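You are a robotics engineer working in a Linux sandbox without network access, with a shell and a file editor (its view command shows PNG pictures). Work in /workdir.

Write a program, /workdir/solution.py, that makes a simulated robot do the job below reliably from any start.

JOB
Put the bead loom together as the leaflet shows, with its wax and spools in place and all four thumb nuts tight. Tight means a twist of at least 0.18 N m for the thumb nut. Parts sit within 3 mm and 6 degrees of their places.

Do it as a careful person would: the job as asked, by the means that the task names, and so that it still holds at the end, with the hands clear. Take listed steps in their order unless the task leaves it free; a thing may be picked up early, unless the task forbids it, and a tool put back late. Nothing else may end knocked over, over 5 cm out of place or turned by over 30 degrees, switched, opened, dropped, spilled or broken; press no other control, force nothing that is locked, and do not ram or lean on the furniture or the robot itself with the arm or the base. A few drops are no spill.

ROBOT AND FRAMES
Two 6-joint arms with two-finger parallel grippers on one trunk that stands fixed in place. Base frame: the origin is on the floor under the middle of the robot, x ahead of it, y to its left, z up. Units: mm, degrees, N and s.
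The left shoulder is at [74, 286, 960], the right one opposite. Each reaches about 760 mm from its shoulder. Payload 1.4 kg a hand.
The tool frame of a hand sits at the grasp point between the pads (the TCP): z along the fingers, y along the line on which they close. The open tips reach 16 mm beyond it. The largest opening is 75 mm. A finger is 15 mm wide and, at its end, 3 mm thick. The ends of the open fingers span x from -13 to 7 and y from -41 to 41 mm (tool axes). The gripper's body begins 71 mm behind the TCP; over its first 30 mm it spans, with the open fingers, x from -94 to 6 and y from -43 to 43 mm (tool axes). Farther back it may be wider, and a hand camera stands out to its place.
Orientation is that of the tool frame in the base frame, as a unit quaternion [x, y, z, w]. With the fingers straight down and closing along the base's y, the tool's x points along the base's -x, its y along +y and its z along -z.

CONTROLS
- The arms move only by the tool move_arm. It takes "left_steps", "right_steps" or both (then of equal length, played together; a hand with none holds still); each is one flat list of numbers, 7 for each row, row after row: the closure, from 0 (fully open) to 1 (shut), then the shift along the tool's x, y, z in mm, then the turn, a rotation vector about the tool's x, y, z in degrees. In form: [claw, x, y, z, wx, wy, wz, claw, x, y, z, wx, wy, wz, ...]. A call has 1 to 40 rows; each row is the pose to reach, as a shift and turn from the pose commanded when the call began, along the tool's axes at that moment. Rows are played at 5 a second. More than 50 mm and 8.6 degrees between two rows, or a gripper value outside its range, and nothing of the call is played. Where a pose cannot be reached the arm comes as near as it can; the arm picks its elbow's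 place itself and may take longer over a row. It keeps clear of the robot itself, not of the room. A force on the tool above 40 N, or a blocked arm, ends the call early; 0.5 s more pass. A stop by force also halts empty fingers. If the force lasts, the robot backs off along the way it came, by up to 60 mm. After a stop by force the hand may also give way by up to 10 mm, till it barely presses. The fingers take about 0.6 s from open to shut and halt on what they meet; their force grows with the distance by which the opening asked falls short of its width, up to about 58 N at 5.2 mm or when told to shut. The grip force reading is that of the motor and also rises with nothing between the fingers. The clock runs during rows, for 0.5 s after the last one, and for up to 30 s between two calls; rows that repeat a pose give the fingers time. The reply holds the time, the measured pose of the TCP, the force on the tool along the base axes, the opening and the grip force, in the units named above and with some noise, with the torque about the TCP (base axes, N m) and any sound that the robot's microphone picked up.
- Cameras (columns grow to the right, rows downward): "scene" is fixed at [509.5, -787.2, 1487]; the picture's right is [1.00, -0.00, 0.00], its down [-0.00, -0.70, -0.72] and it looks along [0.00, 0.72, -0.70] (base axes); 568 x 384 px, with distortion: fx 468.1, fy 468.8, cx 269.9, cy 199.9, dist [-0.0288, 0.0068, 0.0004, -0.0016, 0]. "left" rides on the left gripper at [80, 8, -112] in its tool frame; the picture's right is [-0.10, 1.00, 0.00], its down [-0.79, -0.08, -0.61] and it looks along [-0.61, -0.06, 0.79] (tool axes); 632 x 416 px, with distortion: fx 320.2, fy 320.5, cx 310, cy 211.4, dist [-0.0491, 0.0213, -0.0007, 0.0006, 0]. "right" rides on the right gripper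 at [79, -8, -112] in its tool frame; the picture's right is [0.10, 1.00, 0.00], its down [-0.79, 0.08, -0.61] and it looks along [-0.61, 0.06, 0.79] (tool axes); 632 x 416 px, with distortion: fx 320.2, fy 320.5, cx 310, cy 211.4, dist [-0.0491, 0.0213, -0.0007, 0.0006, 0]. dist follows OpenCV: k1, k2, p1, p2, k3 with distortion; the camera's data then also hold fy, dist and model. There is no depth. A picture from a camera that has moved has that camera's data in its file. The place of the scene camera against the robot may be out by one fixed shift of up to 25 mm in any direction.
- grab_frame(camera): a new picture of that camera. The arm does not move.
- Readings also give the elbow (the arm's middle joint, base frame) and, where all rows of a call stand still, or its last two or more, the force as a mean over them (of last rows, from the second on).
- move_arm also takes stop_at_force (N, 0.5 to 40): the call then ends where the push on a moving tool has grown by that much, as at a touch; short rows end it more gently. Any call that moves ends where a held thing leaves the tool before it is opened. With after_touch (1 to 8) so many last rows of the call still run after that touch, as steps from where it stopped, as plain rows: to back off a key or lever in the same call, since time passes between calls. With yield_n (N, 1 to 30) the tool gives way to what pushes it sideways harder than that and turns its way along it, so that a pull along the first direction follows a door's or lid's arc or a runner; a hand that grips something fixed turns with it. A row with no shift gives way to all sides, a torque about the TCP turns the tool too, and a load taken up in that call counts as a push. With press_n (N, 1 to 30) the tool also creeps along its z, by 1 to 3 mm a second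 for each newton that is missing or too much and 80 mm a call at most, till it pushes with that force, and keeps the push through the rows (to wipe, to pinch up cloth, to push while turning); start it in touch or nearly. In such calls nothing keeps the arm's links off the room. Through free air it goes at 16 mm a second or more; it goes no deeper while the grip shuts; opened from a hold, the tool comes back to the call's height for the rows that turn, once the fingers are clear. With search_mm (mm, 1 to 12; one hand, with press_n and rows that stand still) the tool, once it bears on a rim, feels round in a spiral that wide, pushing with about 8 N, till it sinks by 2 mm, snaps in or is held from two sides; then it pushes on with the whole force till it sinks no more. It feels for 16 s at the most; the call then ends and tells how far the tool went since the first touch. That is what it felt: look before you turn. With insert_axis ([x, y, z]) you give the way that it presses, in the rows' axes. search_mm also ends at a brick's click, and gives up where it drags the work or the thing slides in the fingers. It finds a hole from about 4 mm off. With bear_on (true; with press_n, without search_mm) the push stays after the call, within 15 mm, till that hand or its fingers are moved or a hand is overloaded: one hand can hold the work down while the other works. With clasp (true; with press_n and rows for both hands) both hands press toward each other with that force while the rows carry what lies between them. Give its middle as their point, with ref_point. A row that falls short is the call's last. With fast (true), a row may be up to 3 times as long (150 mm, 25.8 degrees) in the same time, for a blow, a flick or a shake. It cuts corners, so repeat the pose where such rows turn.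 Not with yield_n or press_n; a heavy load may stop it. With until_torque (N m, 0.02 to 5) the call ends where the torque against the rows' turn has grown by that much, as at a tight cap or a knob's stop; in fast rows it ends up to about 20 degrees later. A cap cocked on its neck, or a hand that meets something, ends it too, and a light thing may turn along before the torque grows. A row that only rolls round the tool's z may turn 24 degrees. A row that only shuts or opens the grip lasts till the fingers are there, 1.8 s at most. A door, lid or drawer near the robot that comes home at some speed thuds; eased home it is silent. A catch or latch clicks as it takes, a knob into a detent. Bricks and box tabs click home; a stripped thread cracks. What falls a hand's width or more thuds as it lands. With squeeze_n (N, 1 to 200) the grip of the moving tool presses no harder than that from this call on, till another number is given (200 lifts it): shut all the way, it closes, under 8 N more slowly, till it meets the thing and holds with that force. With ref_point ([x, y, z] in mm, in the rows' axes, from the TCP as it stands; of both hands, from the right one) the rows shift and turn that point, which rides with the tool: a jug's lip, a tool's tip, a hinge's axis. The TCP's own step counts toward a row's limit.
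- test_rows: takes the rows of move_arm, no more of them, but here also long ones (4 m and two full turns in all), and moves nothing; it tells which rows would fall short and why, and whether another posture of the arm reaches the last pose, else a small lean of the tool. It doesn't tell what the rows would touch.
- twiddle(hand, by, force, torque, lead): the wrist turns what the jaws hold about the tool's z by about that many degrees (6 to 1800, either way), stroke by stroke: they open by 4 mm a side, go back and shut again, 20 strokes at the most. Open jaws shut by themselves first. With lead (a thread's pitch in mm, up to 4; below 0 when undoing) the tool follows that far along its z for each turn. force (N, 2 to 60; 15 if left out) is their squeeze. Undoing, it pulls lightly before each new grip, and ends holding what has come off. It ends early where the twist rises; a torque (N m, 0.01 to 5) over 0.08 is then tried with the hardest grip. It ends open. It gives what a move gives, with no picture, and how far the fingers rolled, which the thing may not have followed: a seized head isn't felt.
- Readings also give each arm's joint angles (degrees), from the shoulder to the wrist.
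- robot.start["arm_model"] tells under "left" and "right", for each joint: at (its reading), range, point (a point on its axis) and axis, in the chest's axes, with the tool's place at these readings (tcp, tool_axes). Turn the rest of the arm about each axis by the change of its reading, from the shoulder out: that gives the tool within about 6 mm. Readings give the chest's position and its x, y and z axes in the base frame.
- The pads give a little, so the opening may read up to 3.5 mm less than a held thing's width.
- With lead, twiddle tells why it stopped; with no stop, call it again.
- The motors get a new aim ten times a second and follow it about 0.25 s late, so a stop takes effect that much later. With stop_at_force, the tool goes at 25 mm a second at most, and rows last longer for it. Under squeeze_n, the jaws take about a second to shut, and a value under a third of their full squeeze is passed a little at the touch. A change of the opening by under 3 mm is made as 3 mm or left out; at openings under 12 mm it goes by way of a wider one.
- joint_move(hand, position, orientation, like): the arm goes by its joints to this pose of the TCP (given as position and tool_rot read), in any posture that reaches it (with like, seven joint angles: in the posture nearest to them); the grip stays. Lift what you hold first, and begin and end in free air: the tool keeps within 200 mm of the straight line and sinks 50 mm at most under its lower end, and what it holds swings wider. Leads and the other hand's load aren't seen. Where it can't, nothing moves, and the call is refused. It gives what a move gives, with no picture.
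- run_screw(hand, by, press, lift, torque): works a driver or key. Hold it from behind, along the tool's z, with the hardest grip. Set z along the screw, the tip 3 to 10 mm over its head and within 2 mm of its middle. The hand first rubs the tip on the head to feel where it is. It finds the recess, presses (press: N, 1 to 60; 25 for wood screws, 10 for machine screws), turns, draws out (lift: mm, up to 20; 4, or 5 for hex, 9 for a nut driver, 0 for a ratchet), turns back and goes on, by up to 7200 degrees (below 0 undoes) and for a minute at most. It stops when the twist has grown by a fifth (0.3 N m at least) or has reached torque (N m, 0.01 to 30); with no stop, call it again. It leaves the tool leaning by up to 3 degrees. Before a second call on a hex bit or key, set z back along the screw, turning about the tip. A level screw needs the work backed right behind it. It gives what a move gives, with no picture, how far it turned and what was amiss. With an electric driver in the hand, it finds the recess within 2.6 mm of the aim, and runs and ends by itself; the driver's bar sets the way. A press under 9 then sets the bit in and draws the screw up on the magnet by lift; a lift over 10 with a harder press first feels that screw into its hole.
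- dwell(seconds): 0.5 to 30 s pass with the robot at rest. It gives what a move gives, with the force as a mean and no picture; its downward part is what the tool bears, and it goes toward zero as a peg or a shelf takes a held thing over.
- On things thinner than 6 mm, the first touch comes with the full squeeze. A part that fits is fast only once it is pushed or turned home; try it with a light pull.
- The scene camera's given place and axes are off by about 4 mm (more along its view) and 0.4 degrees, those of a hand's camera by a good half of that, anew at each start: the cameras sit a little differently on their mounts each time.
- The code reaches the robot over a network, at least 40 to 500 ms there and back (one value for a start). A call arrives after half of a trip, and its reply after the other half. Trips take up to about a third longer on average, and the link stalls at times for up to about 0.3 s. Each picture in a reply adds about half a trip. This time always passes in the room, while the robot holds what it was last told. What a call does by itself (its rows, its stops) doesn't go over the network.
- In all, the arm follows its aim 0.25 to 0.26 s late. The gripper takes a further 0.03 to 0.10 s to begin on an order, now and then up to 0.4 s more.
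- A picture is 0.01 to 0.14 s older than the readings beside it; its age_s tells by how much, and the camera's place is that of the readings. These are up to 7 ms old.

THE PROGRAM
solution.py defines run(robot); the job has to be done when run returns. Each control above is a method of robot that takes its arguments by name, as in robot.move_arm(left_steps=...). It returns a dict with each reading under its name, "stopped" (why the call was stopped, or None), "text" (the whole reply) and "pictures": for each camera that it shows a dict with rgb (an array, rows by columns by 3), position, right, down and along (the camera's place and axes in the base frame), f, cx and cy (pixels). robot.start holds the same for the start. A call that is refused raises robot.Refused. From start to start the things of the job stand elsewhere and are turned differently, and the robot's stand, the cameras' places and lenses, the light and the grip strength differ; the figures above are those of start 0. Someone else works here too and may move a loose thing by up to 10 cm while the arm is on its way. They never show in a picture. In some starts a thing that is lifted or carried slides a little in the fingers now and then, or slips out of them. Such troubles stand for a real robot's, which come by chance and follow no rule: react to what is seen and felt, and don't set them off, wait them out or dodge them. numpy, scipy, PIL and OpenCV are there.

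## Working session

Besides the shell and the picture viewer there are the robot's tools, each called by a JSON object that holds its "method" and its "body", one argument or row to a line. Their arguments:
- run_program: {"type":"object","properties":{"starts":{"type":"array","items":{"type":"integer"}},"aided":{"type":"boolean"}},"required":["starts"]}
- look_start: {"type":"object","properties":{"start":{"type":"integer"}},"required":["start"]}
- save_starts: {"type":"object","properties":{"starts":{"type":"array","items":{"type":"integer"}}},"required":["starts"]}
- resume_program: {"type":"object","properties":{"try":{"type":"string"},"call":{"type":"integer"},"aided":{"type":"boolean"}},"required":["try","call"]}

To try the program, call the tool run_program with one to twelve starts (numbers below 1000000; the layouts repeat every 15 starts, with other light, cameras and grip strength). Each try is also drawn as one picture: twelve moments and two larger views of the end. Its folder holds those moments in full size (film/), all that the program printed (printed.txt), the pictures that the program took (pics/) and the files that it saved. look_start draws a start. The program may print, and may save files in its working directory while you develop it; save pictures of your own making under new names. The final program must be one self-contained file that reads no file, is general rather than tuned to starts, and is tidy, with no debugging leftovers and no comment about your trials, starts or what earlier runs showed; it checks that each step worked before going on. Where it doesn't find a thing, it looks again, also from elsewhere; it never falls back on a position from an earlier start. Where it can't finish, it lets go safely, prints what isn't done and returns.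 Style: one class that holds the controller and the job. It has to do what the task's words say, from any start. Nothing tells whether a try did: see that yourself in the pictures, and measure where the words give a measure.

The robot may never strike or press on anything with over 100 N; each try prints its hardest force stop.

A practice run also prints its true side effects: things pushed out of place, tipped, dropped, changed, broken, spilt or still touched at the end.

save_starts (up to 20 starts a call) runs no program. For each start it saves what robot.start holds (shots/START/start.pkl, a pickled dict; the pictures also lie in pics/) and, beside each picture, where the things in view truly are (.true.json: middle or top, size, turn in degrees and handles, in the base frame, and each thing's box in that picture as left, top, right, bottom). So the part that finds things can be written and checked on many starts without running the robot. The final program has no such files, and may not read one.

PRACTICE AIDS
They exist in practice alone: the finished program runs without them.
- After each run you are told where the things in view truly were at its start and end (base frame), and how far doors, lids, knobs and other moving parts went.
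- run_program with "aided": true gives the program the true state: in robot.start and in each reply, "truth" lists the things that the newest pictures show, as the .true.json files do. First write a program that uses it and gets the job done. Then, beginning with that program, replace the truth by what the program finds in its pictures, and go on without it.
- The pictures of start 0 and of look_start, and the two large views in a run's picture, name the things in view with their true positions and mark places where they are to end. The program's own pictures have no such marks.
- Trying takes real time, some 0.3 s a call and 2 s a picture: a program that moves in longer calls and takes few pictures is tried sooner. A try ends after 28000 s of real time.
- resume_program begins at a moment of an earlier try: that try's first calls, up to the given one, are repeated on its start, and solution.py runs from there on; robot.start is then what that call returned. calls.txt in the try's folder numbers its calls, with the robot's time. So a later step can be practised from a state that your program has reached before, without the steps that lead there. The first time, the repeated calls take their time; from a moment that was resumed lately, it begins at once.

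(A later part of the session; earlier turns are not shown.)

```bash
cd /workdir && cat src/40_filter.py
```

```text
# --------------------------------------------------------------------------------------- filter

COUNTS = dict(bed=1, leaflet=1, rest=1, side=2, comb=2, roller=2, spool=2, wax=1, nut=4)
SLOTS = dict(left=slice(0, 36), right=slice(36, 72), scene=slice(72, 78))
# How a part may slide between the pads, in its own axes.
SLIDE = np.array([1.0, 0.15, 1.0, 0.3, 1.5, 0.3])
# How far a hand may stray from where it is believed to be.
STRAY = np.array([4.0, 4.0, 4.0, 1.0, 1.0, 1.0])
GROUND = np.array([[[x, y, TABLE] for y in range(-900, 901, 10)] for x in range(100, 1001, 10)])


def on_table(millimetres, degrees):
    """The spread of a part that stands level."""
    return np.array([millimetres, millimetres, 0.15, 0.05, 0.05, degrees])


def new_world(start):
    """All that is believed: the arms' and cameras' errors, then six numbers for each part's pose."""
    spread = np.r_[ARM_SPREAD, ARM_SPREAD, 15, 15, 15, 0.4, 0.4, 0.4, np.zeros(6 * sum(COUNTS.values()))]
    world = Record(arms={hand: read_arm(start, hand) for hand in HANDS}, parts=[], fitted=[], read={}, opening={}, tints={},
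                   unmounted=list(HANDS), bare=np.zeros(GROUND.shape[:2], bool),
                   mean=np.r_[ARM_ERRORS, ARM_ERRORS, np.zeros(len(spread) - 2 * len(ARM_ERRORS))], cov=np.diag(spread ** 2))
    note_readings(world, start)
    world.first_read = dict(world.read)
    world.mounts = {hand: inverse(world.read[hand]) @ read_picture(start["pictures"][hand]).given for hand in HANDS}
    world.mounts["scene"] = read_picture(start["pictures"]["scene"]).given
    for kind, count in COUNTS.items():
        for _ in range(count):
            first = SLOTS["scene"].stop + 6 * len(world.parts)
            world.parts.append(Record(kind=kind, model=SHAPES[kind], slot=slice(first, first + 6), parent=None,
                                      base=np.eye(4), known=False, seen=False, fit=None, misses=0, turned=0.0))
    world.bed, world.leaflet, world.rest = world.parts[:3]
    for hand in HANDS:
        trust_home(world, hand)
    return world


def trust_home(world, hand):
    """Takes in that an arm's errors nearly cancel where its hand hangs close in front of its shoulder."""
    arm = world.arms[hand]
    home = pose(pointing(0)[:3, :3], [300.0, arm.base[1], 985.0])
    absorb(world, lambda state: true_tool(arm, state[..., SLOTS[hand]], home),
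           Record(pose=home, curvature=np.diag([1, 1, 1, 0, 0, 0]) / 3.0 ** 2, slope=np.zeros(6)))


def note_readings(world, reply):
    """Takes in the arms' readings; the farther an arm has moved, the less its remainder tells."""
    for hand in HANDS:
        read = pose(Rotation.from_quat(reply[hand + "_tool_rot"]).as_matrix(), reply[hand + "_position"])
        way = untwist(inverse(world.read.get(hand, read)) @ read)
        kept = np.exp(-np.linalg.norm(way[:3]) / 250 - np.linalg.norm(way[3:]) / 50)
        slot = np.arange(len(world.mean))[SLOTS[hand]][REMAINDER]
        world.mean[slot] *= kept
        world.cov[slot] *= kept
        world.cov[:, slot] *= kept
        world.cov[slot, slot] += (1 - kept ** 2) * ARM_SPREAD[REMAINDER] ** 2
        world.read[hand], world.opening[hand] = read, reply[hand + "_grip_width"]


def where(world, thing, state=None):
    """The true pose of a part or of a hand's tool, as believed or for given states."""
    state = world.mean if state is None else state
    if thing is None:
        return np.eye(4)
    if isinstance(thing, str):
        return true_tool(world.arms[thing], state[..., SLOTS[thing]], world.read[thing])
    return where(world, thing.parent, state) @ thing.base @ twist(state[..., thing.slot])


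def camera_pose(world, camera, state=None):
    errors = (world.mean if state is None else state)[..., SLOTS[camera]]
    if camera == "scene":
        return world.mounts[camera] @ twist(errors)
    return where(world, camera, state) @ world.mounts[camera] @ twist(errors[..., MOUNT])


def linearised(function, state):
    """A pose that depends on the state, and how it changes in its own axes (6 x n)."""
    poses = function(state + 0.001 * np.eye(len(state) + 1, len(state), -1))
    return poses[0], untwist(inverse(poses[0]) @ poses[1:]).T / 0.001


def set_part(world, part, parent, base, spread):
    """Believes anew that a part has this pose in its parent's frame."""
    part.parent, part.base, part.known, part.misses = parent, base, True, 0
    world.mean[part.slot] = world.cov[part.slot] = world.cov[:, part.slot] = 0
    loosen(world, part, spread)


def loosen(world, part, spread):
    world.cov[part.slot, part.slot] += np.diag(np.square(spread))


def lose(world, part, last=None):
    """Gives up the belief in where a part is; its last place is kept as a hint."""
    set_part(world, part, None, where(world, part) if last is None else last, np.zeros(6))
    part.known, part.seen, part.misses = False, False, 1


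def hand_over(world, part, parent):
    """From now on the part moves with another parent; what is known of its pose is kept."""
    base, rates = linearised(lambda state: inverse(where(world, parent, state)) @ where(world, part, state), world.mean)
    world.cov[part.slot] = rates @ world.cov
    world.cov[:, part.slot] = world.cov @ rates.T
    part.parent, part.base, world.mean[part.slot] = parent, base, 0


def fit_in(world, part, seat):
    """From now on the part sits on the bed; unless it is a nut that has yet to be turned, it counts as a piece of it."""
    set_part(world, part, world.bed, seat, [0.6, 0.6, 0.4, 0.2, 0.2, 0.2])
    if part.kind != "nut" or part.turned:
        world.parts = [other for other in world.parts if other is not part]
        world.fitted.append(part)
        world.bed.model = joined(world.bed.model, part.model, seat)


def absorb(world, relative, fit, limit=np.inf):
    """Updates the belief by a match, unless it surprises by more than the limit; tells whether it did."""
    state = world.mean
    for _ in range(3):
        predicted, rates = linearised(relative, state)
        miss = untwist(inverse(fit.pose) @ predicted) + rates @ (world.mean - state)
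        spread = rates @ world.cov @ rates.T
        softened = np.linalg.inv(np.eye(6) + fit.curvature @ spread)
        pull = softened @ (fit.slope - fit.curvature @ miss)
        state = world.mean + world.cov @ rates.T @ pull
    if pull @ spread @ pull > limit:
        return False
    world.mean = state
    world.cov = world.cov - world.cov @ rates.T @ softened @ fit.curvature @ rates @ world.cov
    world.cov = (world.cov + world.cov.T) / 2
    return True


def fit_fingers(world, view, hand):
    """Finds how the camera sits on its mount from where it sees its own fingers."""
    def relative(state):
        return inverse(world.mounts[hand] @ twist(state[..., SLOTS[hand]][..., MOUNT]))

    placed, rates = linearised(relative, world.mean)
    bare = Record(**{**vars(view), "blocked": np.zeros_like(view.blocked)})
    fit = match(bare, finger_shape(world.opening[hand]), placed, rates @ world.cov @ rates.T, [])
    return bool(fit and fit.support > 0.45 and absorb(world, relative, fit))


def prepare(world, picture, camera):
    """A picture with its colours sorted, and the hands and their platform masked out."""
    view = read_picture(picture)
    view.camera = camera
    if camera in HANDS:
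        world.read[camera] = view.given @ inverse(world.mounts[camera])
    back = inverse(camera_pose(world, camera))
    hulls = [carry(back @ where(world, hand), hull) for hand in HANDS for hull in hand_hulls(world.opening[hand])]
    view.blocked = cv2.dilate(silhouette(view, hulls + [carry(back, PLATFORM_TOP)]), np.ones((5, 5), np.uint8)) > 0
    if camera not in world.tints:
        world.tints[camera] = table_tint(view, inverse(back))
    sort_colours(view, world.tints[camera])
    return view


def map_table(world, view):
    """Notes where the view shows the bare table."""
    camera, ground = camera_pose(world, view.camera), GROUND.reshape(-1, 3)
    pixels = project(view, carry(inverse(camera), ground))
    seen = np.flatnonzero(in_sight(view, pixels) & (unit(camera[:3, 3] - ground)[:, 2] > 0.45))
    columns, rows = np.round(pixels[seen]).astype(int).T
    world.bare.flat[seen] |= view.colours["table"][rows, columns] > 0.9


def match_part(world, view, part, leeway):
    """Matches a part where it is believed to be, give or take the leeway."""
    def relative(state):
        return inverse(camera_pose(world, view.camera, state)) @ where(world, part, state)

    def box(model, at):
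        pixels = project(view, carry(at, model.corners))
        return pixels.min(axis=0) - 15, pixels.max(axis=0) + 15

    placed, rates = linearised(relative, world.mean)
    back, (low, high), others = inverse(camera_pose(world, view.camera)), box(part.model, placed), []
    for other in world.parts:
        if other.known and other is not part:
            at = back @ where(world, other)
            first, last = box(other.model, at)
            if (first < high).all() and (last > low).all():
                others.append((other.model, at, part.parent not in HANDS and other.parent not in HANDS))
    search = "edges" if part.parent is not None or (part is world.bed and world.fitted) else "colours"
    return relative, match(view, part.model, placed, rates @ world.cov @ rates.T + np.diag(np.square(leeway)), others, search)


def align_colours(world, view):
    """Where the camera's place among the parts is much in doubt, lays them all at once on the picture's colours."""
    def relative(state):
        return inverse(camera_pose(world, view.camera, state)) @ where(world, parts[0], state)

    parts = [part for part in world.parts if part.known and part.parent not in HANDS]
    if len(parts) < 2:
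        return
    placed, rates = linearised(relative, world.mean)
    spread = rates @ world.cov @ rates.T
    if np.trace(spread[:3, :3]) < 12.0 ** 2:
        return
    layout = [(part.model, inverse(where(world, parts[0])) @ where(world, part)) for part in parts]
    placed = placed @ twist(coarse_search(placed, spread, lambda poses, _: sum(
        colour_fit(view, model, poses @ at).score for model, at in layout)))
    agreeing = [carry(at, model.inside) for model, at in layout if colour_fit(view, model, placed @ at).score > 0.4]
    if len(agreeing) > 1:
        points = np.vstack(agreeing)
        change = pixel_change(view, placed, points[in_sight(view, project(view, carry(placed, points)))]).reshape(-1, 6)
        absorb(world, relative, Record(pose=placed, curvature=change.T @ change / len(change) / 2.0 ** 2, slope=np.zeros(6)))


def align_edges(world, view, parts):
    """Where the edges of the parts in a hand's view fit badly, tries whether all fit after one shift of the hand."""
    def relative(state):
        return inverse(camera_pose(world, view.camera, state)) @ where(world, fixed[0], state) @ anchor

    back, fixed = inverse(camera_pose(world, view.camera)), [part for part in parts if part.parent not in HANDS]
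    solids = [(part.model, back @ where(world, part)) for part in parts]
    edges = [(visible_edges(view, model, at, solids, 7.0), at) for part, (model, at) in zip(parts, solids) if part.parent not in HANDS]
    if sum(len(found[0]) for found, _ in edges) < 60:
        return
    placed = back @ where(world, view.camera)
    points = np.vstack([carry(inverse(placed) @ at, found[0]) for found, at in edges])
    normals = np.vstack([found[2] for found, _ in edges])
    before = edge_fit(view, placed, points, normals, 2)
    if before > 0.52:
        return
    anchor = inverse(where(world, fixed[0])) @ where(world, view.camera)
    rates = linearised(relative, world.mean)[1]
    change = edge_search(view, placed, points, normals, rates @ world.cov @ rates.T + np.diag(np.square(STRAY)))
    placed = placed @ twist(change)
    TRACE("align", before, edge_fit(view, placed, points, normals, 2), change, len(points))
    if edge_fit(view, placed, points, normals, 2) > max(before + 0.08, 0.42):
        slopes = np.einsum("na,nai->ni", normals, pixel_change(view, placed, points))
        fit = Record(pose=placed, curvature=slopes.T @ slopes / len(slopes), slope=np.zeros(6))
        if not absorb(world, relative, fit, limit=9):
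            slot = np.arange(len(world.mean))[SLOTS[view.camera]][REMAINDER]
            world.cov[slot, slot] += np.square(STRAY)
            absorb(world, relative, fit)


def follow_load(world, view, part):
    """Measures how a part sits in the hand: as before, unless it fits clearly better after a slide."""
    trials = [(doubt, *match_part(world, view, part, doubt * SLIDE)) for doubt in (0.3, 2.0, 5.0)]
    trials = [trial for trial in trials if trial[2]]
    if trials:
        usual = trials[0][2].count
        doubt, relative, part.fit = max(trials, key=lambda t: t[2].support * min(t[2].count / usual, 1) ** 0.5 - 0.012 * t[0])
        part.seen = part.fit.support > 0.33 and colour_fit(view, part.model, part.fit.pose).bare < 0.3
        if part.seen:
            loosen(world, part, doubt * SLIDE)
            absorb(world, relative, part.fit)
        TRACE("load", [(t[0], round(t[2].support, 2), t[2].count) for t in trials], doubt)


def follow_parts(world, view):
    """Matches all known parts that the view should show, the largest first."""
    def area(part):
        hulls = [carry(inverse(camera_pose(world, view.camera)) @ where(world, part), hull) for hull in part.model.hulls]
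        return np.count_nonzero(silhouette(view, hulls) & ~view.blocked) if part.known else 0

    align_colours(world, view)
    by_size = sorted(((area(part), part) for part in world.parts), key=lambda item: -item[0])
    if view.camera in HANDS:
        align_edges(world, view, [part for size, part in by_size if size >= 60 and part is not world.leaflet])
    for size, part in by_size:
        part.seen, part.fit = False, None
        if part.parent == view.camera:
            follow_load(world, view, part)
        if size < 60 or part.parent in HANDS or part is world.leaflet:
            part.seen |= part.known and part is world.leaflet
            continue
        leeway = on_table(0.8, 0.5)
        relative, part.fit = match_part(world, view, part, leeway)
        if not part.fit:
            continue
        colours = colour_fit(view, part.model, part.fit.pose)
        if part.fit.support > 0.3 and colours.bare < 0.3:
            if not absorb(world, relative, part.fit, limit=16):
                loosen(world, part, 2 * leeway)
                absorb(world, relative, part.fit)
            part.seen, part.misses = True, 0
        elif colours.seen > 0.5 and (colours.bare > 0.3 or part.fit.support < 0.2):
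            part.misses += 1


def candidates(world, view, kind, taken):
    """Where the view shows a part of this kind standing on the table, outside the taken pixels."""
    model, found = world.bed.model if kind == "bed" else SHAPES[kind], []
    for place in likely_places(view, camera_pose(world, view.camera), kind, model, taken):
        if kind in ("bed", "rest") and abs(wrap(heading(place) - heading(where(world, getattr(world, kind))))) > 90:
            place = place @ turn(Z, 180.0)
        placed, rates = linearised(lambda state: inverse(camera_pose(world, view.camera, state)) @ place, world.mean)
        spread = rates @ world.cov @ rates.T + np.diag(on_table(3 + model.body[0] / 12, 5.0) ** 2)
        back = inverse(camera_pose(world, view.camera))
        others = [(part.model, back @ where(world, part), False) for part in world.parts if part.seen]
        fit = match(view, model, placed, spread, others, "colours")
        if fit:
            colours = colour_fit(view, model, fit.pose)
            whole = colours.seen > (0.55 if kind in ("bed", "leaflet") else 0.85)
            TRACE(view, kind, place, fit, colours)
            apart = kind == "leaflet" or (colours.other > 0.7 and colours.table > 0.35 and colours.bare < 0.15)
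            if whole and apart and fit.support > 0.5 and colours.own > 0.5:
                found.append(Record(kind=kind, place=place, fit=fit, quality=fit.support + colours.score))
    return found


def discover(world, view, kinds):
    """Looks for parts that aren't known yet, or aren't where they were believed to be."""
    def taken():
        back = inverse(camera_pose(world, view.camera))
        hulls = [carry(back @ where(world, part), hull) for part in world.parts if part.seen for hull in part.model.hulls]
        return cv2.dilate(silhouette(view, hulls), np.ones((3, 3), np.uint8)) > 0

    def owner(find):
        free = [p for p in world.parts if p.kind == find.kind and not p.seen and p.parent not in HANDS]
        away = {id(p): np.linalg.norm(where(world, p)[:2, 3] - find.place[:2, 3]) for p in free if p.known}
        close = [p for p in free if p.known and away[id(p)] < 20 + p.model.body[1]]
        missed = [p for p in free if p.known and p.misses and away[id(p)] < 150]
        return min(close or missed or [p for p in free if not p.known], key=lambda p: away.get(id(p), 0), default=None)

    for group in (["bed"], ["leaflet"], ["rest"], ["side"], ["comb", "roller"], ["spool", "wax", "nut"]):
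        if not any(p.kind in group and p.kind in kinds and not p.seen for p in world.parts):
            continue
        finds = [find for kind in group if kind in kinds or kind != "roller" for find in candidates(world, view, kind, taken())]
        for find in sorted(finds, key=lambda find: -find.quality):
            covered = silhouette(view, [carry(find.fit.pose, hull) for hull in SHAPES[find.kind].hulls]) > 0
            part = owner(find)
            if part is None or taken()[covered].mean() > 0.4:
                continue
            set_part(world, part, None, find.place, on_table(40.0, 0.1 if part.model.round else 15.0))
            absorb(world, lambda state: inverse(camera_pose(world, view.camera, state)) @ where(world, part, state), find.fit)
            part.seen, part.fit = True, find.fit


def recheck(world, view, part):
    """Looks whether a lost part sits on one of its seats or, if it is a roller, still on the rest."""
    places, last = [(world.bed, seat) for seat in free_seats(world, part.kind)], where(world, part)
    if part.kind == "roller":
        places += [(world.rest, slot) for slot in vacant(world, "roller", world.rest, REST_SLOTS)]
    for parent, place in places:
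        set_part(world, part, parent, place, [3.0 if parent is world.rest else 1.0, 1.0, 0.7, 0.3, 0.5, 0.5])
        relative, fit = match_part(world, view, part, np.zeros(6))
        colours = fit and colour_fit(view, part.model, fit.pose)
        if fit and fit.count > 40 and fit.support > (0.42 if parent is world.rest else 0.5) and colours.own > 0.5 and colours.seen > 0.6:
            absorb(world, relative, fit)
            return fit_in(world, part, place) if parent is world.bed else None
    lose(world, part, last)


def TRACE(*a):
    pass
```

```bash
cd /workdir && cat src/50_planning.py
```

```text
# ------------------------------------------------------------------------------------- planning

CELL, MAP_CORNER, MAP_SHAPE = 2.0, np.array([-200.0, -1000.0]), (650, 1000)
MARGINS = (2.0, 4.0, 7.0, 14.0, 30.0)
RELAY_COST, STROKE_STEP, NUT_OPENING, EASY_ELBOW = 9.0, 4.0, 38.0, 52.0


def cells(points):
    index = np.round((points[..., :2] - MAP_CORNER) / CELL).astype(int)
    return np.clip(index[..., 0], 0, MAP_SHAPE[0] - 1), np.clip(index[..., 1], 0, MAP_SHAPE[1] - 1)


def open_floor(world):
    """Points on the floor between which no wall can stand: round the table, the platform and the hands' first places."""
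    table = GROUND[cv2.erode(world.bare.astype(np.uint8), np.ones((3, 3), np.uint8), borderValue=0) > 0]
    points = np.vstack([table, PLATFORM_TOP, *(carry(read, hand_points(SHUT)) for read in world.first_read.values())])
    corners = points[cv2.convexHull(points[:, :2].astype(np.float32), returnPoints=False)]
    return (corners * [1, 1, 0] + ring(np.zeros(3), Z, 30, 8)[0]).reshape(-1, 3)


def height_maps(world, without=None):
    """How high a point has to stay over each spot to keep each margin from walls, robot and the parts that stand still."""
    hulls = [open_floor(world), PLATFORM_TOP]
    for part in world.parts:
        if not part.known or part.parent in HANDS or part is without:
            continue
        at = where(world, part)
        if part.kind == "leaflet":
            slope = np.tan(np.radians(LEAFLET_SLOPE))
            hulls += [carry(at, box_corners([-215, y, 0], [215, 200, min((y + 8) * slope, 270)])) for y in range(-4, 150, 4)]
        else:
            hulls += [carry(at, hull) for hull in part.model.hulls]
    heights = np.full(MAP_SHAPE, 3000, np.float32)
    for hull in sorted(hulls, key=lambda hull: hull[:, 2].max()):
        outline = np.round((hull[:, 1::-1] - MAP_CORNER[::-1]) / CELL * 8).astype(np.int32)
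        cv2.fillConvexPoly(heights, cv2.convexHull(outline), float(hull[:, 2].max()), shift=3)
    discs = [cv2.getStructuringElement(cv2.MORPH_ELLIPSE, (2 * int(margin / CELL) + 1,) * 2) for margin in MARGINS]
    return np.array([np.maximum(cv2.dilate(heights, disc) + 0.7 * margin, TABLE + 1) for disc, margin in zip(discs, MARGINS)])


def hand_points(opening):
    """Points all over the fingers, the gripper's body, the wrist and the camera, in the tool frame."""
    points = [skin([-94, -44, -101], [6, 44, -71], 9), skin([72, -20, -130], [94, 20, -106], 12),
              skin([-10, -6, -135], [72, 6, -120], 12)]
    points += [ring(np.array([-44.0, 0, z]), Z, 33 if z > -230 else 62, 16)[0] for z in range(-110, -270, -14)]
    for z in np.r_[16:-5:-4, -10:-72:-7]:
        back, thickness = (np.interp(-z, -FINGER[:, 0], FINGER[:, i]) for i in (1, 2))
        outline = skin([back, 0, -1], [FINGER_FRONT, thickness, 1], 7)
        outline = np.unique(outline * [1, 1, 0], axis=0) + [0, opening / 2, z]
        points += [outline, outline * [1, -1, 1]]
    return np.vstack(points)


def part_points(kind):
    corners = SHAPES[kind].corners
    return skin(corners.min(axis=0), corners.max(axis=0), 7)


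def room(maps, poses, points):
    """For each pose, how many of the margins all the points keep."""
    kept = []
    for some in np.array_split(poses, 1 + len(poses) // 300):
        placed = carry(some, points)
        rows, columns = cells(placed)
        kept.append(sum((placed[..., 2] > layer[rows, columns]).all(axis=-1).astype(int) for layer in maps))
    return np.concatenate(kept)


def reading_for(world, hand, goals, rounds=4):
    """What the arm has to read for its tool to be truly at the goals."""
    reads = goals
    for _ in range(rounds):
        reads = reads @ inverse(true_tool(world.arms[hand], world.mean[SLOTS[hand]], reads)) @ goals
    return reads


def slack_at(world, hand, goals):
    """How many degrees the joints keep from their limits at true poses, both as they stand and as they read."""
    return joints_for(world.arms[hand], np.array([goals, reading_for(world, hand, goals, 2)]))[1].min(axis=0)


def effort(world, hand, maps, tools, points, lift):
    """How hard it is to come down by lift to each tool pose: infinite if out of reach or in the way of things."""
    flat = tools.reshape(-1, 4, 4)
    joints, slack = joints_for(world.arms[hand], flat)
    costs, near = np.full(len(flat), np.inf), np.flatnonzero(slack > 2)
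    if len(near):
        slack[near] = slack_at(world, hand, np.array([flat[near], shift(lift * Z) @ flat[near]])).min(axis=0)
        near = np.flatnonzero(slack > 2)
    if len(near):
        stretch = np.maximum(EASY_ELBOW - joints[near, 2], 0) / 14
        costs[near] = np.array([np.inf, 4, 1.2, 0.3, 0, 0])[room(maps, flat[near], points)] + 8 / slack[near] + stretch
    return costs.reshape(tools.shape[:-2])


def grips_for(kind):
    """The ways to hold a part: tool poses in its frame, the points between the pads, costs, and its width there."""
    width, top, depth, offsets = {
        "wax": (32.0, 20.0, 11.0, {0: 0}), "spool": (27.0, 39.3, 20.0, {0: 0}), "nut": (27.0, NUT_HEIGHT, 11.0, {0: 0}),
        "side": (18.3, SIDE_HEIGHT, 24.0, {0: 1, 22: 0, -22: 0.2, 45: 2, -45: 2}),
        "comb": (22.0, COMB_HEIGHT, 9.3, {0: 0, 14: 0.2, -14: 0.2, 28: 1, -28: 1, 44: 3, -44: 3}),
        "roller": (26.0, 13.0, 22.0, {0: 0, 10: 0.1, -10: 0.1, 20: 0.5, -20: 0.5})}[kind]
    poses, pads, costs = [], [], []
    for lean in (-20, -10, 0, 8, 14, 20, 26, 32, 38, 44, 50, 55):
        for offset, cost in offsets.items():
            pads.append([offset, 0, top - depth / 2])
            poses.append(shift([offset, 0, top - depth]) @ fingertips(lean, min(depth / 2, 8)))
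            costs.append((lean / 35) ** 2 + cost)
    return Record(poses=np.array(poses), pads=np.array(pads), costs=np.array(costs), width=width)


def fingertips(lean, bite):
    """The leaning tool with its lowest point at height zero, and its pads over the origin that far from their tips."""
    tool = pointing(0, lean)
    sunk = carry(tool, [[FINGER_FRONT - 0.5, 0, 16], [-7, 0, 16]])[:, 2].min()
    return shift([-carry(tool, [-3, 0, 16 - bite])[0], 0, -sunk]) @ tool


def same_as(kind):
    """The turns that leave a part looking the same."""
    if SHAPES[kind].round:
        return turn(Z, np.arange(0, 360, 12.0))
    flips = turn(Z, [0.0, 180.0])
    return (flips[:, None] @ turn(X, np.arange(-40, 41, 10.0))).reshape(-1, 4, 4) if kind == "roller" else flips


def approaches(kind, width):
    """The ways to meet a part, as (turn, opening, cost): squarely, or askew so that the closing fingers set it straight."""
    ways = [(np.eye(4), width + 18, 0.0)]
    for sign in (-1, 1):
        if kind == "side":
            ways += [(turn(X, sign * angle), width + 18 + angle / 2, (angle / 11) ** 2) for angle in (8, 16, 23, 30)]
        if kind == "comb":
            ways += [(turn(Z, sign * angle), min(width + 18 + 0.8 * angle, FULL_OPENING), angle / 8) for angle in (15, 30, 42, 52)]
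    return ways


def taking(world, hand, kind, at, maps, maps_without):
    """For each grip on a part at this pose: the least cost to take it so, the tool's pose in its frame, the opening."""
    grips, alike = grips_for(kind), same_as(kind)[:, None]
    costs, tools, openings = [], [], []
    for askew, opening, cost in approaches(kind, grips.width):
        swung = alike @ shift(grips.pads) @ askew @ shift(-grips.pads)
        efforts = effort(world, hand, maps, at @ swung @ grips.poses, hand_points(opening), 25) + cost
        if cost:
            free = room(maps_without, (shift(6 * Z) @ at @ swung).reshape(-1, 4, 4), part_points(kind)).reshape(efforts.shape)
            efforts += np.array([8, 3, 1, 0, 0, 0])[free]
        costs += list(efforts)
        tools += list(swung @ grips.poses)
        openings += [opening] * len(alike)
    best, each = np.argmin(costs, axis=0), np.arange(len(grips.poses))
    return Record(costs=np.array(costs)[best, each] + grips.costs, tools=np.array(tools)[best, each], openings=np.array(openings)[best])


def putting(world, hand, kind, at, maps, lift):
    """For each grip: the least cost to set a part down at this pose, and the tool's pose in that frame."""
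    grips = grips_for(kind)
    tools = same_as(kind)[:, None] @ grips.poses
    efforts = effort(world, hand, maps, at @ tools, hand_points(grips.width + 7), lift)
    return Record(costs=efforts.min(axis=0), tools=tools[efforts.argmin(axis=0), np.arange(len(grips.poses))])


def strokes_for(world, maps, seat):
    """The hand and the longest clockwise run of tool poses, relative to a nut on this seat, with which to turn it."""
    angles, best = -np.arange(0, 720, STROKE_STEP), Record(worth=0, hand=None, tools=[])
    for hand in HANDS:
        for lean in (0, 10, 20, 28, 36, 44):
            tools = turn(Z, angles) @ shift((NUT_HEIGHT - 7.5) * Z) @ fingertips(lean, 8.5)
            fine = effort(world, hand, maps, seat @ tools, hand_points(NUT_OPENING), 8) < 6.1
            fine &= joints_for(world.arms[hand], seat @ tools)[0][:, 2] > EASY_ELBOW
            for first in np.flatnonzero(fine[1:] & ~fine[:-1]) + 1:
                run = tools[first:first + np.argmin(np.append(fine[first:], False))]
                if len(run) * (1 - lean / 100) > best.worth:
                    best = Record(worth=len(run) * (1 - lean / 100), hand=hand, tools=run)
    return best


def seats(kind):
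    """Where parts of this kind belong, in the bed's frame."""
    both, sides_top = (-1, 1), BED_TOP + SIDE_HEIGHT
    return {"wax": [standing(0, 0, 0, BED_TOP)], "spool": [standing(i * PEG_X, 0, 0, BED_TOP) for i in both],
            "side": [standing(0, j * STUD_Y, 0, BED_TOP) for j in both],
            "roller": [standing(i * NOTCH_X, 0, 90, BED_TOP + NOTCH_FLOOR + AXLE_RADIUS) for i in both],
            "comb": [standing(i * STUD_X, 0, 90, sides_top) for i in both],
            "nut": [standing(i * STUD_X, j * STUD_Y, 0, sides_top + COMB_HEIGHT + NUT_TRAVEL) for i in both for j in both]}[kind]


REST_SLOTS = [shift([0, side * REST_AXLE_X, REST_AXLE_HEIGHT]) for side in (-1, 1)]
# How far above its seat a part first meets what guides it there.
ENTRY = dict(wax=RING_TOP - BED_TOP, spool=PEG_TOP - BED_TOP, side=STUD_TOP - BED_TOP,
             roller=SIDE_HEIGHT - NOTCH_FLOOR + 8, comb=STUD_TOP - BED_TOP - SIDE_HEIGHT,
             nut=STUD_TOP - BED_TOP - SIDE_HEIGHT - COMB_HEIGHT - NUT_TRAVEL)


def vacant(world, kind, parent, places):
    taken = [part.base[:2, 3] for part in world.fitted + world.parts if part.kind == kind and part.parent is parent]
    return [place for place in places if all(np.linalg.norm(place[:2, 3] - other) > 10 for other in taken)]


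def free_seats(world, kind):
    return vacant(world, kind, world.bed, seats(kind))


def free_spots(world, kind, maps, count):
    """Some poses for a part where the table has been seen bare and nothing stands near."""
    draws = np.random.default_rng(0)
    x, y, yaw = draws.uniform([230, -480, 0], [560, 480, 180], (1500, 3)).T
    spots = shift(np.c_[x, y, np.full(len(x), TABLE + RESTING_HEIGHT.get(kind, 0.0))]) @ turn(Z, yaw)
    index = np.round((carry(spots, SHAPES[kind].around[0])[..., :2] - GROUND[0, 0, :2]) / 10).astype(int)
    inner = cv2.erode(world.bare.astype(np.uint8), np.ones((5, 5), np.uint8), borderValue=0) > 0
    spots = spots[inner[np.maximum(index[..., 0], 0), index[..., 1]].all(axis=1)]
    return spots[np.argsort(-room(maps, shift(3 * Z) @ spots, part_points(kind)), kind="stable")[:count]] if len(spots) else spots


def cheapest_move(part, takes, puts, parent, place):
    """The best hand and grip, given the costs of both hands at both ends."""
    costs = np.array([takes[hand].costs + puts[hand].costs for hand in HANDS])
    side, grip = np.unravel_index(np.argmin(costs), costs.shape)
    take, put, grips = takes[HANDS[side]], puts[HANDS[side]], grips_for(part.kind)
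    return Record(cost=costs[side, grip], urgency=put.costs[grip], hand=HANDS[side], part=part, parent=parent, place=place,
                  take=take.tools[grip], opening=take.openings[grip], grip=grips.poses[grip], put=put.tools[grip],
                  width=grips.width, takes=takes, puts=puts)


def relays(world, move, maps):
    """The moves that set a part on a free spot, from where another grip or the other hand can take it on."""
    kind = move.part.kind
    for spot in free_spots(world, kind, maps, 40):
        downs = {hand: putting(world, hand, kind, spot, maps, 25) for hand in HANDS}
        relay = cheapest_move(move.part, move.takes, downs, None, spot)
        relay.cost += 4 + min((downs[hand].costs + grips_for(kind).costs + move.puts[hand].costs).min() for hand in HANDS)
        yield relay


def hooks(half, top):
    """Poses of the shut fingers just outside a part's face that lies this far along x, and what each costs."""
    points, tools, costs = hand_points(SHUT), [], []
    for yaw, skew, lean, roll in product((0, 90, 180, 270), (-20, 0, 20), (0, 20, 32, 44, 52, 58), (-90, 0, 90)):
        tool = pointing(yaw + skew, lean, roll)
        tips = carry(tool, points[points[:, 2] > -20])
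        rise = 4.5 - tips[:, 2].min()
        low = tips[tips[:, 2] + rise < top + 3]
        tools.append(shift([half + 6 - low[:, 0].min(), -low[:, 1].mean(), rise]) @ tool)
        costs.append((lean / 50) ** 2 + abs(skew) / 15)
    return np.array(tools), np.array(costs)


def drags(world, move, maps, at, depth=2):
    """The moves that shift a flat part along the table with the fingertips, so that it can be taken afterwards."""
    kind, (length, width, _, top) = move.part.kind, move.part.model.body
    for face, half in ((0, length), (90, width), (180, length), (270, width)):
        tools, strain = hooks(half, top)
        tools = turn(Z, face) @ tools
        for distance in (60, 115):
            way = at @ shift(np.linspace(0, -distance, 6)[:, None] * turn(Z, face)[:3, 0])
            crowding = np.array([np.inf, 6, 3, 1.5, 0.5, 0])[room(maps, shift(3 * Z) @ way, part_points(kind))].max()
            costs = np.array([effort(world, hand, maps, way[:, None] @ tools, hand_points(SHUT), 20).max(axis=0) for hand in HANDS])
            side, best = np.unravel_index(np.argmin(costs + strain), costs.shape)
            cost = 1 + costs[side, best] + strain[best] + crowding
            if np.isfinite(cost):
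                takes = {hand: taking(world, hand, kind, way[-1], maps, maps) for hand in HANDS}
                onward = [cheapest_move(move.part, takes, move.puts, None, None)]
                if onward[0].cost > RELAY_COST and depth > 1:
                    onward += drags(world, move, maps, way[-1], depth - 1)
                yield Record(cost=cost + min(option.cost for option in onward), hand=HANDS[side], part=move.part,
                             parent=None, place=way[-1], take=tools[best], opening=SHUT, grip=None)


def plan_move(world, kind):
    """The next move for a loose part of this kind: to a seat, or to a better spot if no grip serves at both ends."""
    maps, free, moves = height_maps(world), free_seats(world, kind), []
    puts = [{hand: putting(world, hand, kind, where(world, world.bed) @ seat, maps, ENTRY[kind] + 8) for hand in HANDS} for seat in free]
    for part in world.parts:
        if part.kind == kind and part.known and part.parent is not world.bed:
            without = height_maps(world, part)
            takes = {hand: taking(world, hand, kind, where(world, part), maps, without) for hand in HANDS}
            moves.append([cheapest_move(part, takes, put, world.bed, seat) for put, seat in zip(puts, free)])
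    shares = [[row[seat] for row, seat in zip(moves, order)] for order in permutations(range(len(free)), len(moves))]
    share = min(shares, key=lambda share: sum(min(move.cost, 3 * RELAY_COST) for move in share))
    for move in sorted(share, key=lambda move: move.cost - 2 * min(move.urgency, RELAY_COST)):
        if move.cost > RELAY_COST:
            without = height_maps(world, move.part)
            options = [move, *relays(world, move, without)]
            if kind == "comb":
                options += drags(world, move, without, where(world, move.part))
            move = min(options, key=lambda option: option.cost)
        if np.isfinite(move.cost):
            break
    return move


def alike_tools(kind, in_hand):
    """The tool's poses in a place's frame that set a held part there."""
    alike = same_as(kind)
    if SHAPES[kind].round:
        alike = turn(Z, np.arange(0, 360, 2.0))
    elif kind == "roller":
        alike = (turn(Z, [0.0, 180.0])[:, None] @ turn(X, np.arange(-90, 90, 2.0))).reshape(-1, 4, 4)
    return alike @ inverse(in_hand)


def departure(kind, placed):
    """How far a part is from a place, given its pose in that place's frame: sideways, upwards and in degrees."""
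    axis = 2 if SHAPES[kind].round else 0
    angle = np.degrees(np.arccos(min(abs(placed[axis, axis]), 1.0)))
    return np.linalg.norm(placed[:2, 3]), placed[2, 3], angle if kind == "roller" else max(angle, tilt(placed))


def joint_path(arm, corners, step, turn_step):
    """Tool poses along straight lines in joint space, no farther apart than the steps."""
    path = []
    for first, last in zip(corners, corners[1:]):
        fine = forward(arm, np.linspace(first, last, 9))[0]
        ways = untwist(inverse(fine[:-1]) @ fine[1:])
        count = 8 * max(np.linalg.norm(ways[:, :3], axis=1).max() / step, np.linalg.norm(ways[:, 3:], axis=1).max() / turn_step)
        path.append(forward(arm, np.linspace(first, last, 2 + int(count))[1:])[0])
    return np.concatenate(path)


def route(world, hand, maps, points, start, goal):
    """The corners (joint angles) of a short and clear way between two poses as the arm reads them, or None."""
    arm, errors, draws = world.arms[hand], world.mean[SLOTS[hand]], np.random.default_rng(0)
    first, last = joints_for(arm, np.array([start, goal]))[0]
    ups = [np.array([0, -raised, 0, 0, 0, 0]) for raised in (0.0, 8.0, 18.0, 32.0)]
    ways = [[first, first + up, last + down, last] for up in ups for down in ups]
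    for _ in range(40):
        tuck = draws.normal([0, -20, 15, 0, 0, 0], [4, 12, 20, 15, 10, 10])
        ways.append([first, first + ups[1], first + tuck, last + tuck, last + ups[1], last])
    best, lowest = None, np.inf
    for number, corners in enumerate(ways):
        corners = [corner for corner, before in zip(corners, [None] + corners) if before is None or np.abs(corner - before).max() > 1e-6]
        if len(corners) < 2:
            return [first, last]
        if number >= len(ups) ** 2 and lowest < 60:
            break
        inner = np.array(corners[1:-1]).reshape(-1, 6)
        inner = np.vstack([inner, true_joints(arm, errors, inner)]) if len(inner) else inner
        if ((inner < arm.limits[:, 0] + 1) | (inner > arm.limits[:, 1] - 1)).any():
            continue
        path = joint_path(arm, corners, 12.0, 4.0)
        if len(path) * 0.15 < lowest:
            tools = true_tool(arm, errors, path)
            rising = np.cumprod(np.diff(path[:, 2, 3], prepend=start[2, 3]) > 5) * (np.arange(len(path)) < 3)
            kept = np.maximum(room(maps, tools, points), rising)
            cost = len(path) * 0.15 + np.array([np.inf, 40, 12, 4, 1, 0])[kept].sum()
            if cost < lowest:
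                best, lowest = corners, cost
    return best
```

```bash
cd /workdir && sed -n 1,260p src/60_motion.py
```

```text
# ---------------------------------------------------------------------------------------- robot

STEPS = ("wax", "spool", "side", "roller", "comb", "nut")
SQUEEZE = dict(wax=18.0, spool=22.0, side=50.0, roller=35.0, comb=40.0, nut=30.0)
NUT_SQUEEZE, SEATED_TORQUE, TIGHT_TORQUE, LAST_STROKE = 46.0, 0.24, 0.26, 56.0
# A dying shake of the joints, which leaves each in the middle of its friction.
SHAKE = np.outer([1, -0.8, 0.6, -0.45, 0.3, -0.15, 0], [0.5, 0.5, -0.6, 1, 1, 1])
# Where to try next, time after time, when a part doesn't find its way in.
WANDER = np.array([[0, 0, 0]] * 3 + [carry(turn(Z, 137.5 * n), (1.2 + 0.15 * n) * X) for n in range(7)])


class Setback(Exception):
    """A step didn't go as planned; it may be tried again."""


class Deadlock(Exception):
    """Trying again is of no use."""


class LoomBuilder:
    """Holds the controller and the job."""

    def __init__(self, robot):
        self.robot, self.reply = robot, robot.start
        self.world = new_world(robot.start)
        self.aims = dict(self.world.read)
        self.openings = dict.fromkeys(HANDS, FULL_OPENING)
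        self.searches = dict.fromkeys(COUNTS, 0)

    # ------------------------------------------------------------------------------------ moving

    def play(self, hand, aims, openings=None, **options):
        """Moves through poses as the arm reads them; tells whether it came through without a stop."""
        aims = np.array(aims).reshape(-1, 4, 4)
        openings = np.broadcast_to(self.openings[hand] if openings is None else openings, len(aims))
        while len(aims):
            rows = np.c_[1 - openings / FULL_OPENING, untwist(inverse(self.aims[hand]) @ aims)][:40]
            count = np.argmax(np.append(np.linalg.norm(rows[:, 4:], axis=1) > 165, True))
            self.reply = self.robot.move_arm(**{hand + "_steps": rows[:count].ravel().tolist()}, **options)
            note_readings(self.world, self.reply)
            self.aims[hand], self.openings[hand] = aims[count - 1], openings[count - 1]
            if self.reply["stopped"] or "out of reach" in self.reply["text"]:
                self.aims[hand] = self.world.read[hand]
                return False
            aims, openings = aims[count:], openings[count:]
        return True

    def grip(self, hand, opening, **options):
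        self.play(hand, [self.aims[hand]] * 2, opening, **options)

    def grips(self, hand, kind):
        """Tells whether the fingers stand as far apart as when they hold such a part."""
        return abs(self.world.opening[hand] + 1 - grips_for(kind).width) < 4.5

    def held(self, hand):
        return next((part for part in self.world.parts if part.known and part.parent == hand), None)

    def travel(self, hand, goal, opening=None):
        """Takes the tool through free air to a true pose."""
        world, load = self.world, self.held(hand)
        opening = self.openings[hand] if opening is None else opening
        points = hand_points(max(opening, world.opening[hand]))
        if load:
            points = np.vstack([points, carry(inverse(where(world, hand)) @ where(world, load), part_points(load.kind))])
        corners = route(world, hand, height_maps(world), points, self.aims[hand], reading_for(world, hand, goal))
        if corners is None:
            raise Setback("there is no clear way for the hand")
        legs = [joint_path(world.arms[hand], leg, 42.0, 8.0) for leg in zip(corners, corners[1:])]
        if not self.play(hand, np.concatenate([np.concatenate([leg, leg[-1:]]) for leg in legs])[:-1], opening):
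            raise Setback("the arm was stopped on its way")

    def slide(self, hand, goal, step=12.0, shake=0.0):
        """Takes the tool straight to a true pose, and shakes it there if asked."""
        arm, aims = self.world.arms[hand], blend(self.aims[hand], reading_for(self.world, hand, goal), step)
        if shake:
            aims = np.concatenate([aims, forward(arm, joints_for(arm, aims[-1])[0] + shake * SHAKE)[0]])
        if not self.play(hand, aims):
            raise Setback("the arm was stopped")

    def settle(self, hand, goal):
        """Brings the tool to rest at a true pose in free air; what it then lacks is made up for from here on."""
        for _ in range(3):
            self.slide(hand, goal, shake=1.0)
            miss = untwist(inverse(self.aims[hand]) @ self.world.read[hand])
            if np.linalg.norm(miss[:3]) > 4 and self.reply[hand + "_contact_force"][2] > 5:
                raise Setback("the hand bears on something")
            self.aims[hand] = self.aims[hand] @ twist(0.7 * miss)
            if np.linalg.norm(miss[:3]) < 3.5 and np.linalg.norm(miss[3:]) < 1.2:
                return

    def reach(self, hand, goal, leeway=1.5):
        """Takes the tool straight down to a true pose among the parts; where friction holds it off, it comes down anew."""
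        self.slide(hand, goal, 8.0)
        for allowed in (leeway, 2.8, 3.5):
            miss = goal[:3, 3] - where(self.world, hand)[:3, 3]
            if np.linalg.norm(miss) > allowed:
                self.play(hand, shift(np.clip(0.85 * miss, -6, 6) + np.outer([6, 6, 0], Z)) @ self.aims[hand])

    def above(self, hand, goal, height):
        """The pose that far over the goal, or as far as the arm can."""
        raised = shift(np.linspace(height, 0, 12)[:, None] * Z) @ goal
        return raised[np.argmax(np.append(slack_at(self.world, hand, raised[:-1]) > 1.5, True))]

    def stance(self, hand, swivel, radius, height, lean):
        """A pose in free air, swivelled outwards from straight ahead as far as walls allow; it leans more if the wrist needs that."""
        world, yaws = self.world, (swivel - np.arange(0, 60, 5.0)) * (1 if hand == "left" else -1)
        tools = standing(*world.arms[hand].base[:2], yaws, height)[:, None] @ shift(radius * X) @ pointing(0, lean + np.arange(0, 30, 2.0))
        tools = tools[:, np.argmax(slack_at(world, hand, tools[0]) > 3)]
        return tools[np.argmax(room(height_maps(world), tools, hand_points(FULL_OPENING)))]

    def park(self, hand):
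        goal = self.stance(hand, 45, 250, 1000, 0)
        if np.linalg.norm(goal[:3, 3] - where(self.world, hand)[:3, 3]) > 40:
            self.travel(hand, goal)

    def make_way_for(self, hand):
        self.park(HANDS[1 - HANDS.index(hand)])

    # ------------------------------------------------------------------------------------ seeing

    def look(self, camera, kinds=(), picture=None):
        """Takes a picture, follows the known parts in it and looks for missed ones and those of the given kinds."""
        world = self.world
        view = prepare(world, picture or self.robot.grab_frame(camera=camera)["pictures"][camera], camera)
        if camera in world.unmounted and not self.held(camera) and fit_fingers(world, view, camera):
            world.unmounted.remove(camera)
        follow_parts(world, view)
        kinds = {*kinds, *(part.kind for part in world.parts if part.known and part.parent is None and part.fit and part.misses)}
        kinds = [kind for kind in kinds if camera != "scene" or not SHAPES[kind].round]
        discover(world, view, kinds)
        for part in world.parts:
            if part.kind in kinds and part.kind in STEPS and part.misses and not part.known:
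                recheck(world, view, part)
        map_table(world, view)
        return view

    def glance(self, hand, swivel, radius, height, kinds):
        self.make_way_for(hand)
        self.travel(hand, self.stance(hand, swivel, radius, height, -4), SHUT)
        self.look(hand, kinds)

    def look_over(self, kinds):
        """Looks at the whole table, with the arms out of the way."""
        for hand in HANDS:
            self.park(hand)
        self.look("scene", kinds)

    def survey(self):
        """Finds the parts, first in the start's pictures and then from over the table."""
        world, kinds = self.world, [kind for kind in COUNTS if kind != "roller"]
        for camera in ("scene", *HANDS):
            self.look(camera, kinds, self.robot.start["pictures"][camera])
        for hand, swivels in (("left", (-45, -15, 20)), ("right", (-40, 0, 35))):
            for swivel in swivels:
                self.glance(hand, swivel, 290, 975, kinds)
        self.look_over(kinds)
        for kind in ("bed", "rest"):
            self.search(kind, lambda: getattr(world, kind).known)
        for roller, slot in zip([part for part in world.parts if part.kind == "roller"], REST_SLOTS):
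            set_part(world, roller, world.rest, slot, [3, 0.7, 0.5, 0, 0.3, 0.5])

    def look_at(self, hand, point, roll, kinds):
        """Looks at a point from as steeply above as the arm can, with the point beside the fingers in the picture."""
        world, arm = self.world, self.world.arms[hand]
        aim = world.mounts[hand][:3, 3] + 310 * unit(np.array([-0.35, 0.0, 1.0]))
        yaw = np.degrees(np.arctan2(*(point - arm.base)[1::-1]))
        tools = shift(point) @ pointing(yaw, np.arange(-12, 46, 2.0), roll) @ shift(-aim)
        tools = tools[(slack_at(world, hand, tools) > 6) & (room(height_maps(world), tools, hand_points(SHUT)) == len(MARGINS))]
        if not len(tools):
            raise Setback("the hand can't get there to look")
        self.make_way_for(hand)
        self.travel(hand, tools[0], SHUT)
        self.look(hand, kinds)

    def search(self, kind, found):
        """Looks for a kind of part from one place after another, first where one was lost."""
        if found():
            return
        world, roll = self.world, (0, 50, -50)[self.searches[kind] % 3]
        lost = [where(world, part)[:2, 3] for part in world.parts if part.kind == kind and not part.known and part.misses]
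        spots = [np.array([x, y]) for x in (300.0, 470.0, 640.0) for y in (-90, 90, -270, 270, -450, 450)]
        if lost:
            spots = lost + sorted(spots, key=lambda spot: np.linalg.norm(spot - lost[0]))
        for number, spot in enumerate(spots):
            empty = [hand for hand in HANDS if not self.held(hand)]
            for hand in sorted(empty, key=lambda hand: np.linalg.norm(world.arms[hand].base[:2] - spot))[:2 if number < 5 else 1]:
                with suppress(Setback):
                    self.look_at(hand, np.append(spot, TABLE), roll, [kind])
                if found():
                    return
        self.searches[kind] += 1
        self.look_over([kind])
        if not found():
            raise (Setback if self.searches[kind] < 3 else Deadlock)(f"a {kind} can't be found")

    def confirm_bed(self):
        """Tells whether the last picture showed the bed where it should be; if not, finds it anew."""
        bed = self.world.bed
        if not bed.fit or bed.fit.count < 80 or bed.fit.support > 0.36:
            return True
        lose(self.world, bed)
        self.look_over(["bed"])
        self.search("bed", lambda: bed.known)
        return False

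    def watch_load(self, move):
        """Makes sure that the part is still in the hand, and measures how it sits there."""
        if not self.grips(move.hand, move.part.kind):
            lose(self.world, move.part)
            raise Setback(f"the {move.part.kind} isn't in the hand")
        self.look(move.hand)

    # --------------------------------------------------------------------------- taking and placing

    def approach(self, move):
        """Brings the fingers down to the part, looking twice on the way; returns the pose that they were to take."""
        world, hand, part = self.world, move.hand, move.part
        planned, clear = where(world, part) @ move.take, max(part.model.body[3], 14.0)
        self.make_way_for(hand)
        self.travel(hand, self.above(hand, planned, clear + 45), move.opening)
        for height in (clear + 8, None):
            loosen(world, part, on_table(2.0, 0.1 if part.model.round else 1.5))
            self.look(hand, [part.kind] if part.parent is None else [])
            if part.misses:
                lose(world, part)
                raise Setback(f"the {part.kind} isn't where it was")
            goal = where(world, part) @ move.take
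            change = untwist(inverse(planned) @ goal)
            if np.linalg.norm(change[:3]) > 15 or np.linalg.norm(change[3:]) > 8:
                raise Setback(f"the {part.kind} stands elsewhere")
            if height:
                self.settle(hand, self.above(hand, goal, height))
        self.reach(hand, goal)
        return goal

    def drag(self, move):
        """Draws the part along the table and looks where it has got to."""
        world, hand, part = self.world, move.hand, move.part
        self.approach(move)
        lose(world, part, move.place)
        self.slide(hand, move.place @ move.take, 7.0)
        self.slide(hand, self.above(hand, move.place @ move.take, 50))
        self.search(part.kind, lambda: part.known)

    def take(self, move):
        """Grips the part and lifts it clear."""
        world, hand, part = self.world, move.hand, move.part
        goal = self.approach(move)
        miss = untwist(inverse(where(world, hand)) @ goal) * [1, 0, 1, 0, 1, 0]
        self.grip(hand, 0.0, squeeze_n=SQUEEZE[part.kind])
        askew = abs(move.take[0, 1]) if part.kind == "comb" else 0.0
        set_part(world, part, hand, twist(miss) @ inverse(move.grip), [1.0 + 10 * askew, 0.5, 1.0, 1.5, 1.0, 1.0])
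        self.lift(hand, part)
        self.watch_load(move)

    def lift(self, hand, part):
        """Raises a gripped part; one that reaches under the arms' platform is first drawn out sideways."""
        tool = where(self.world, hand)
```

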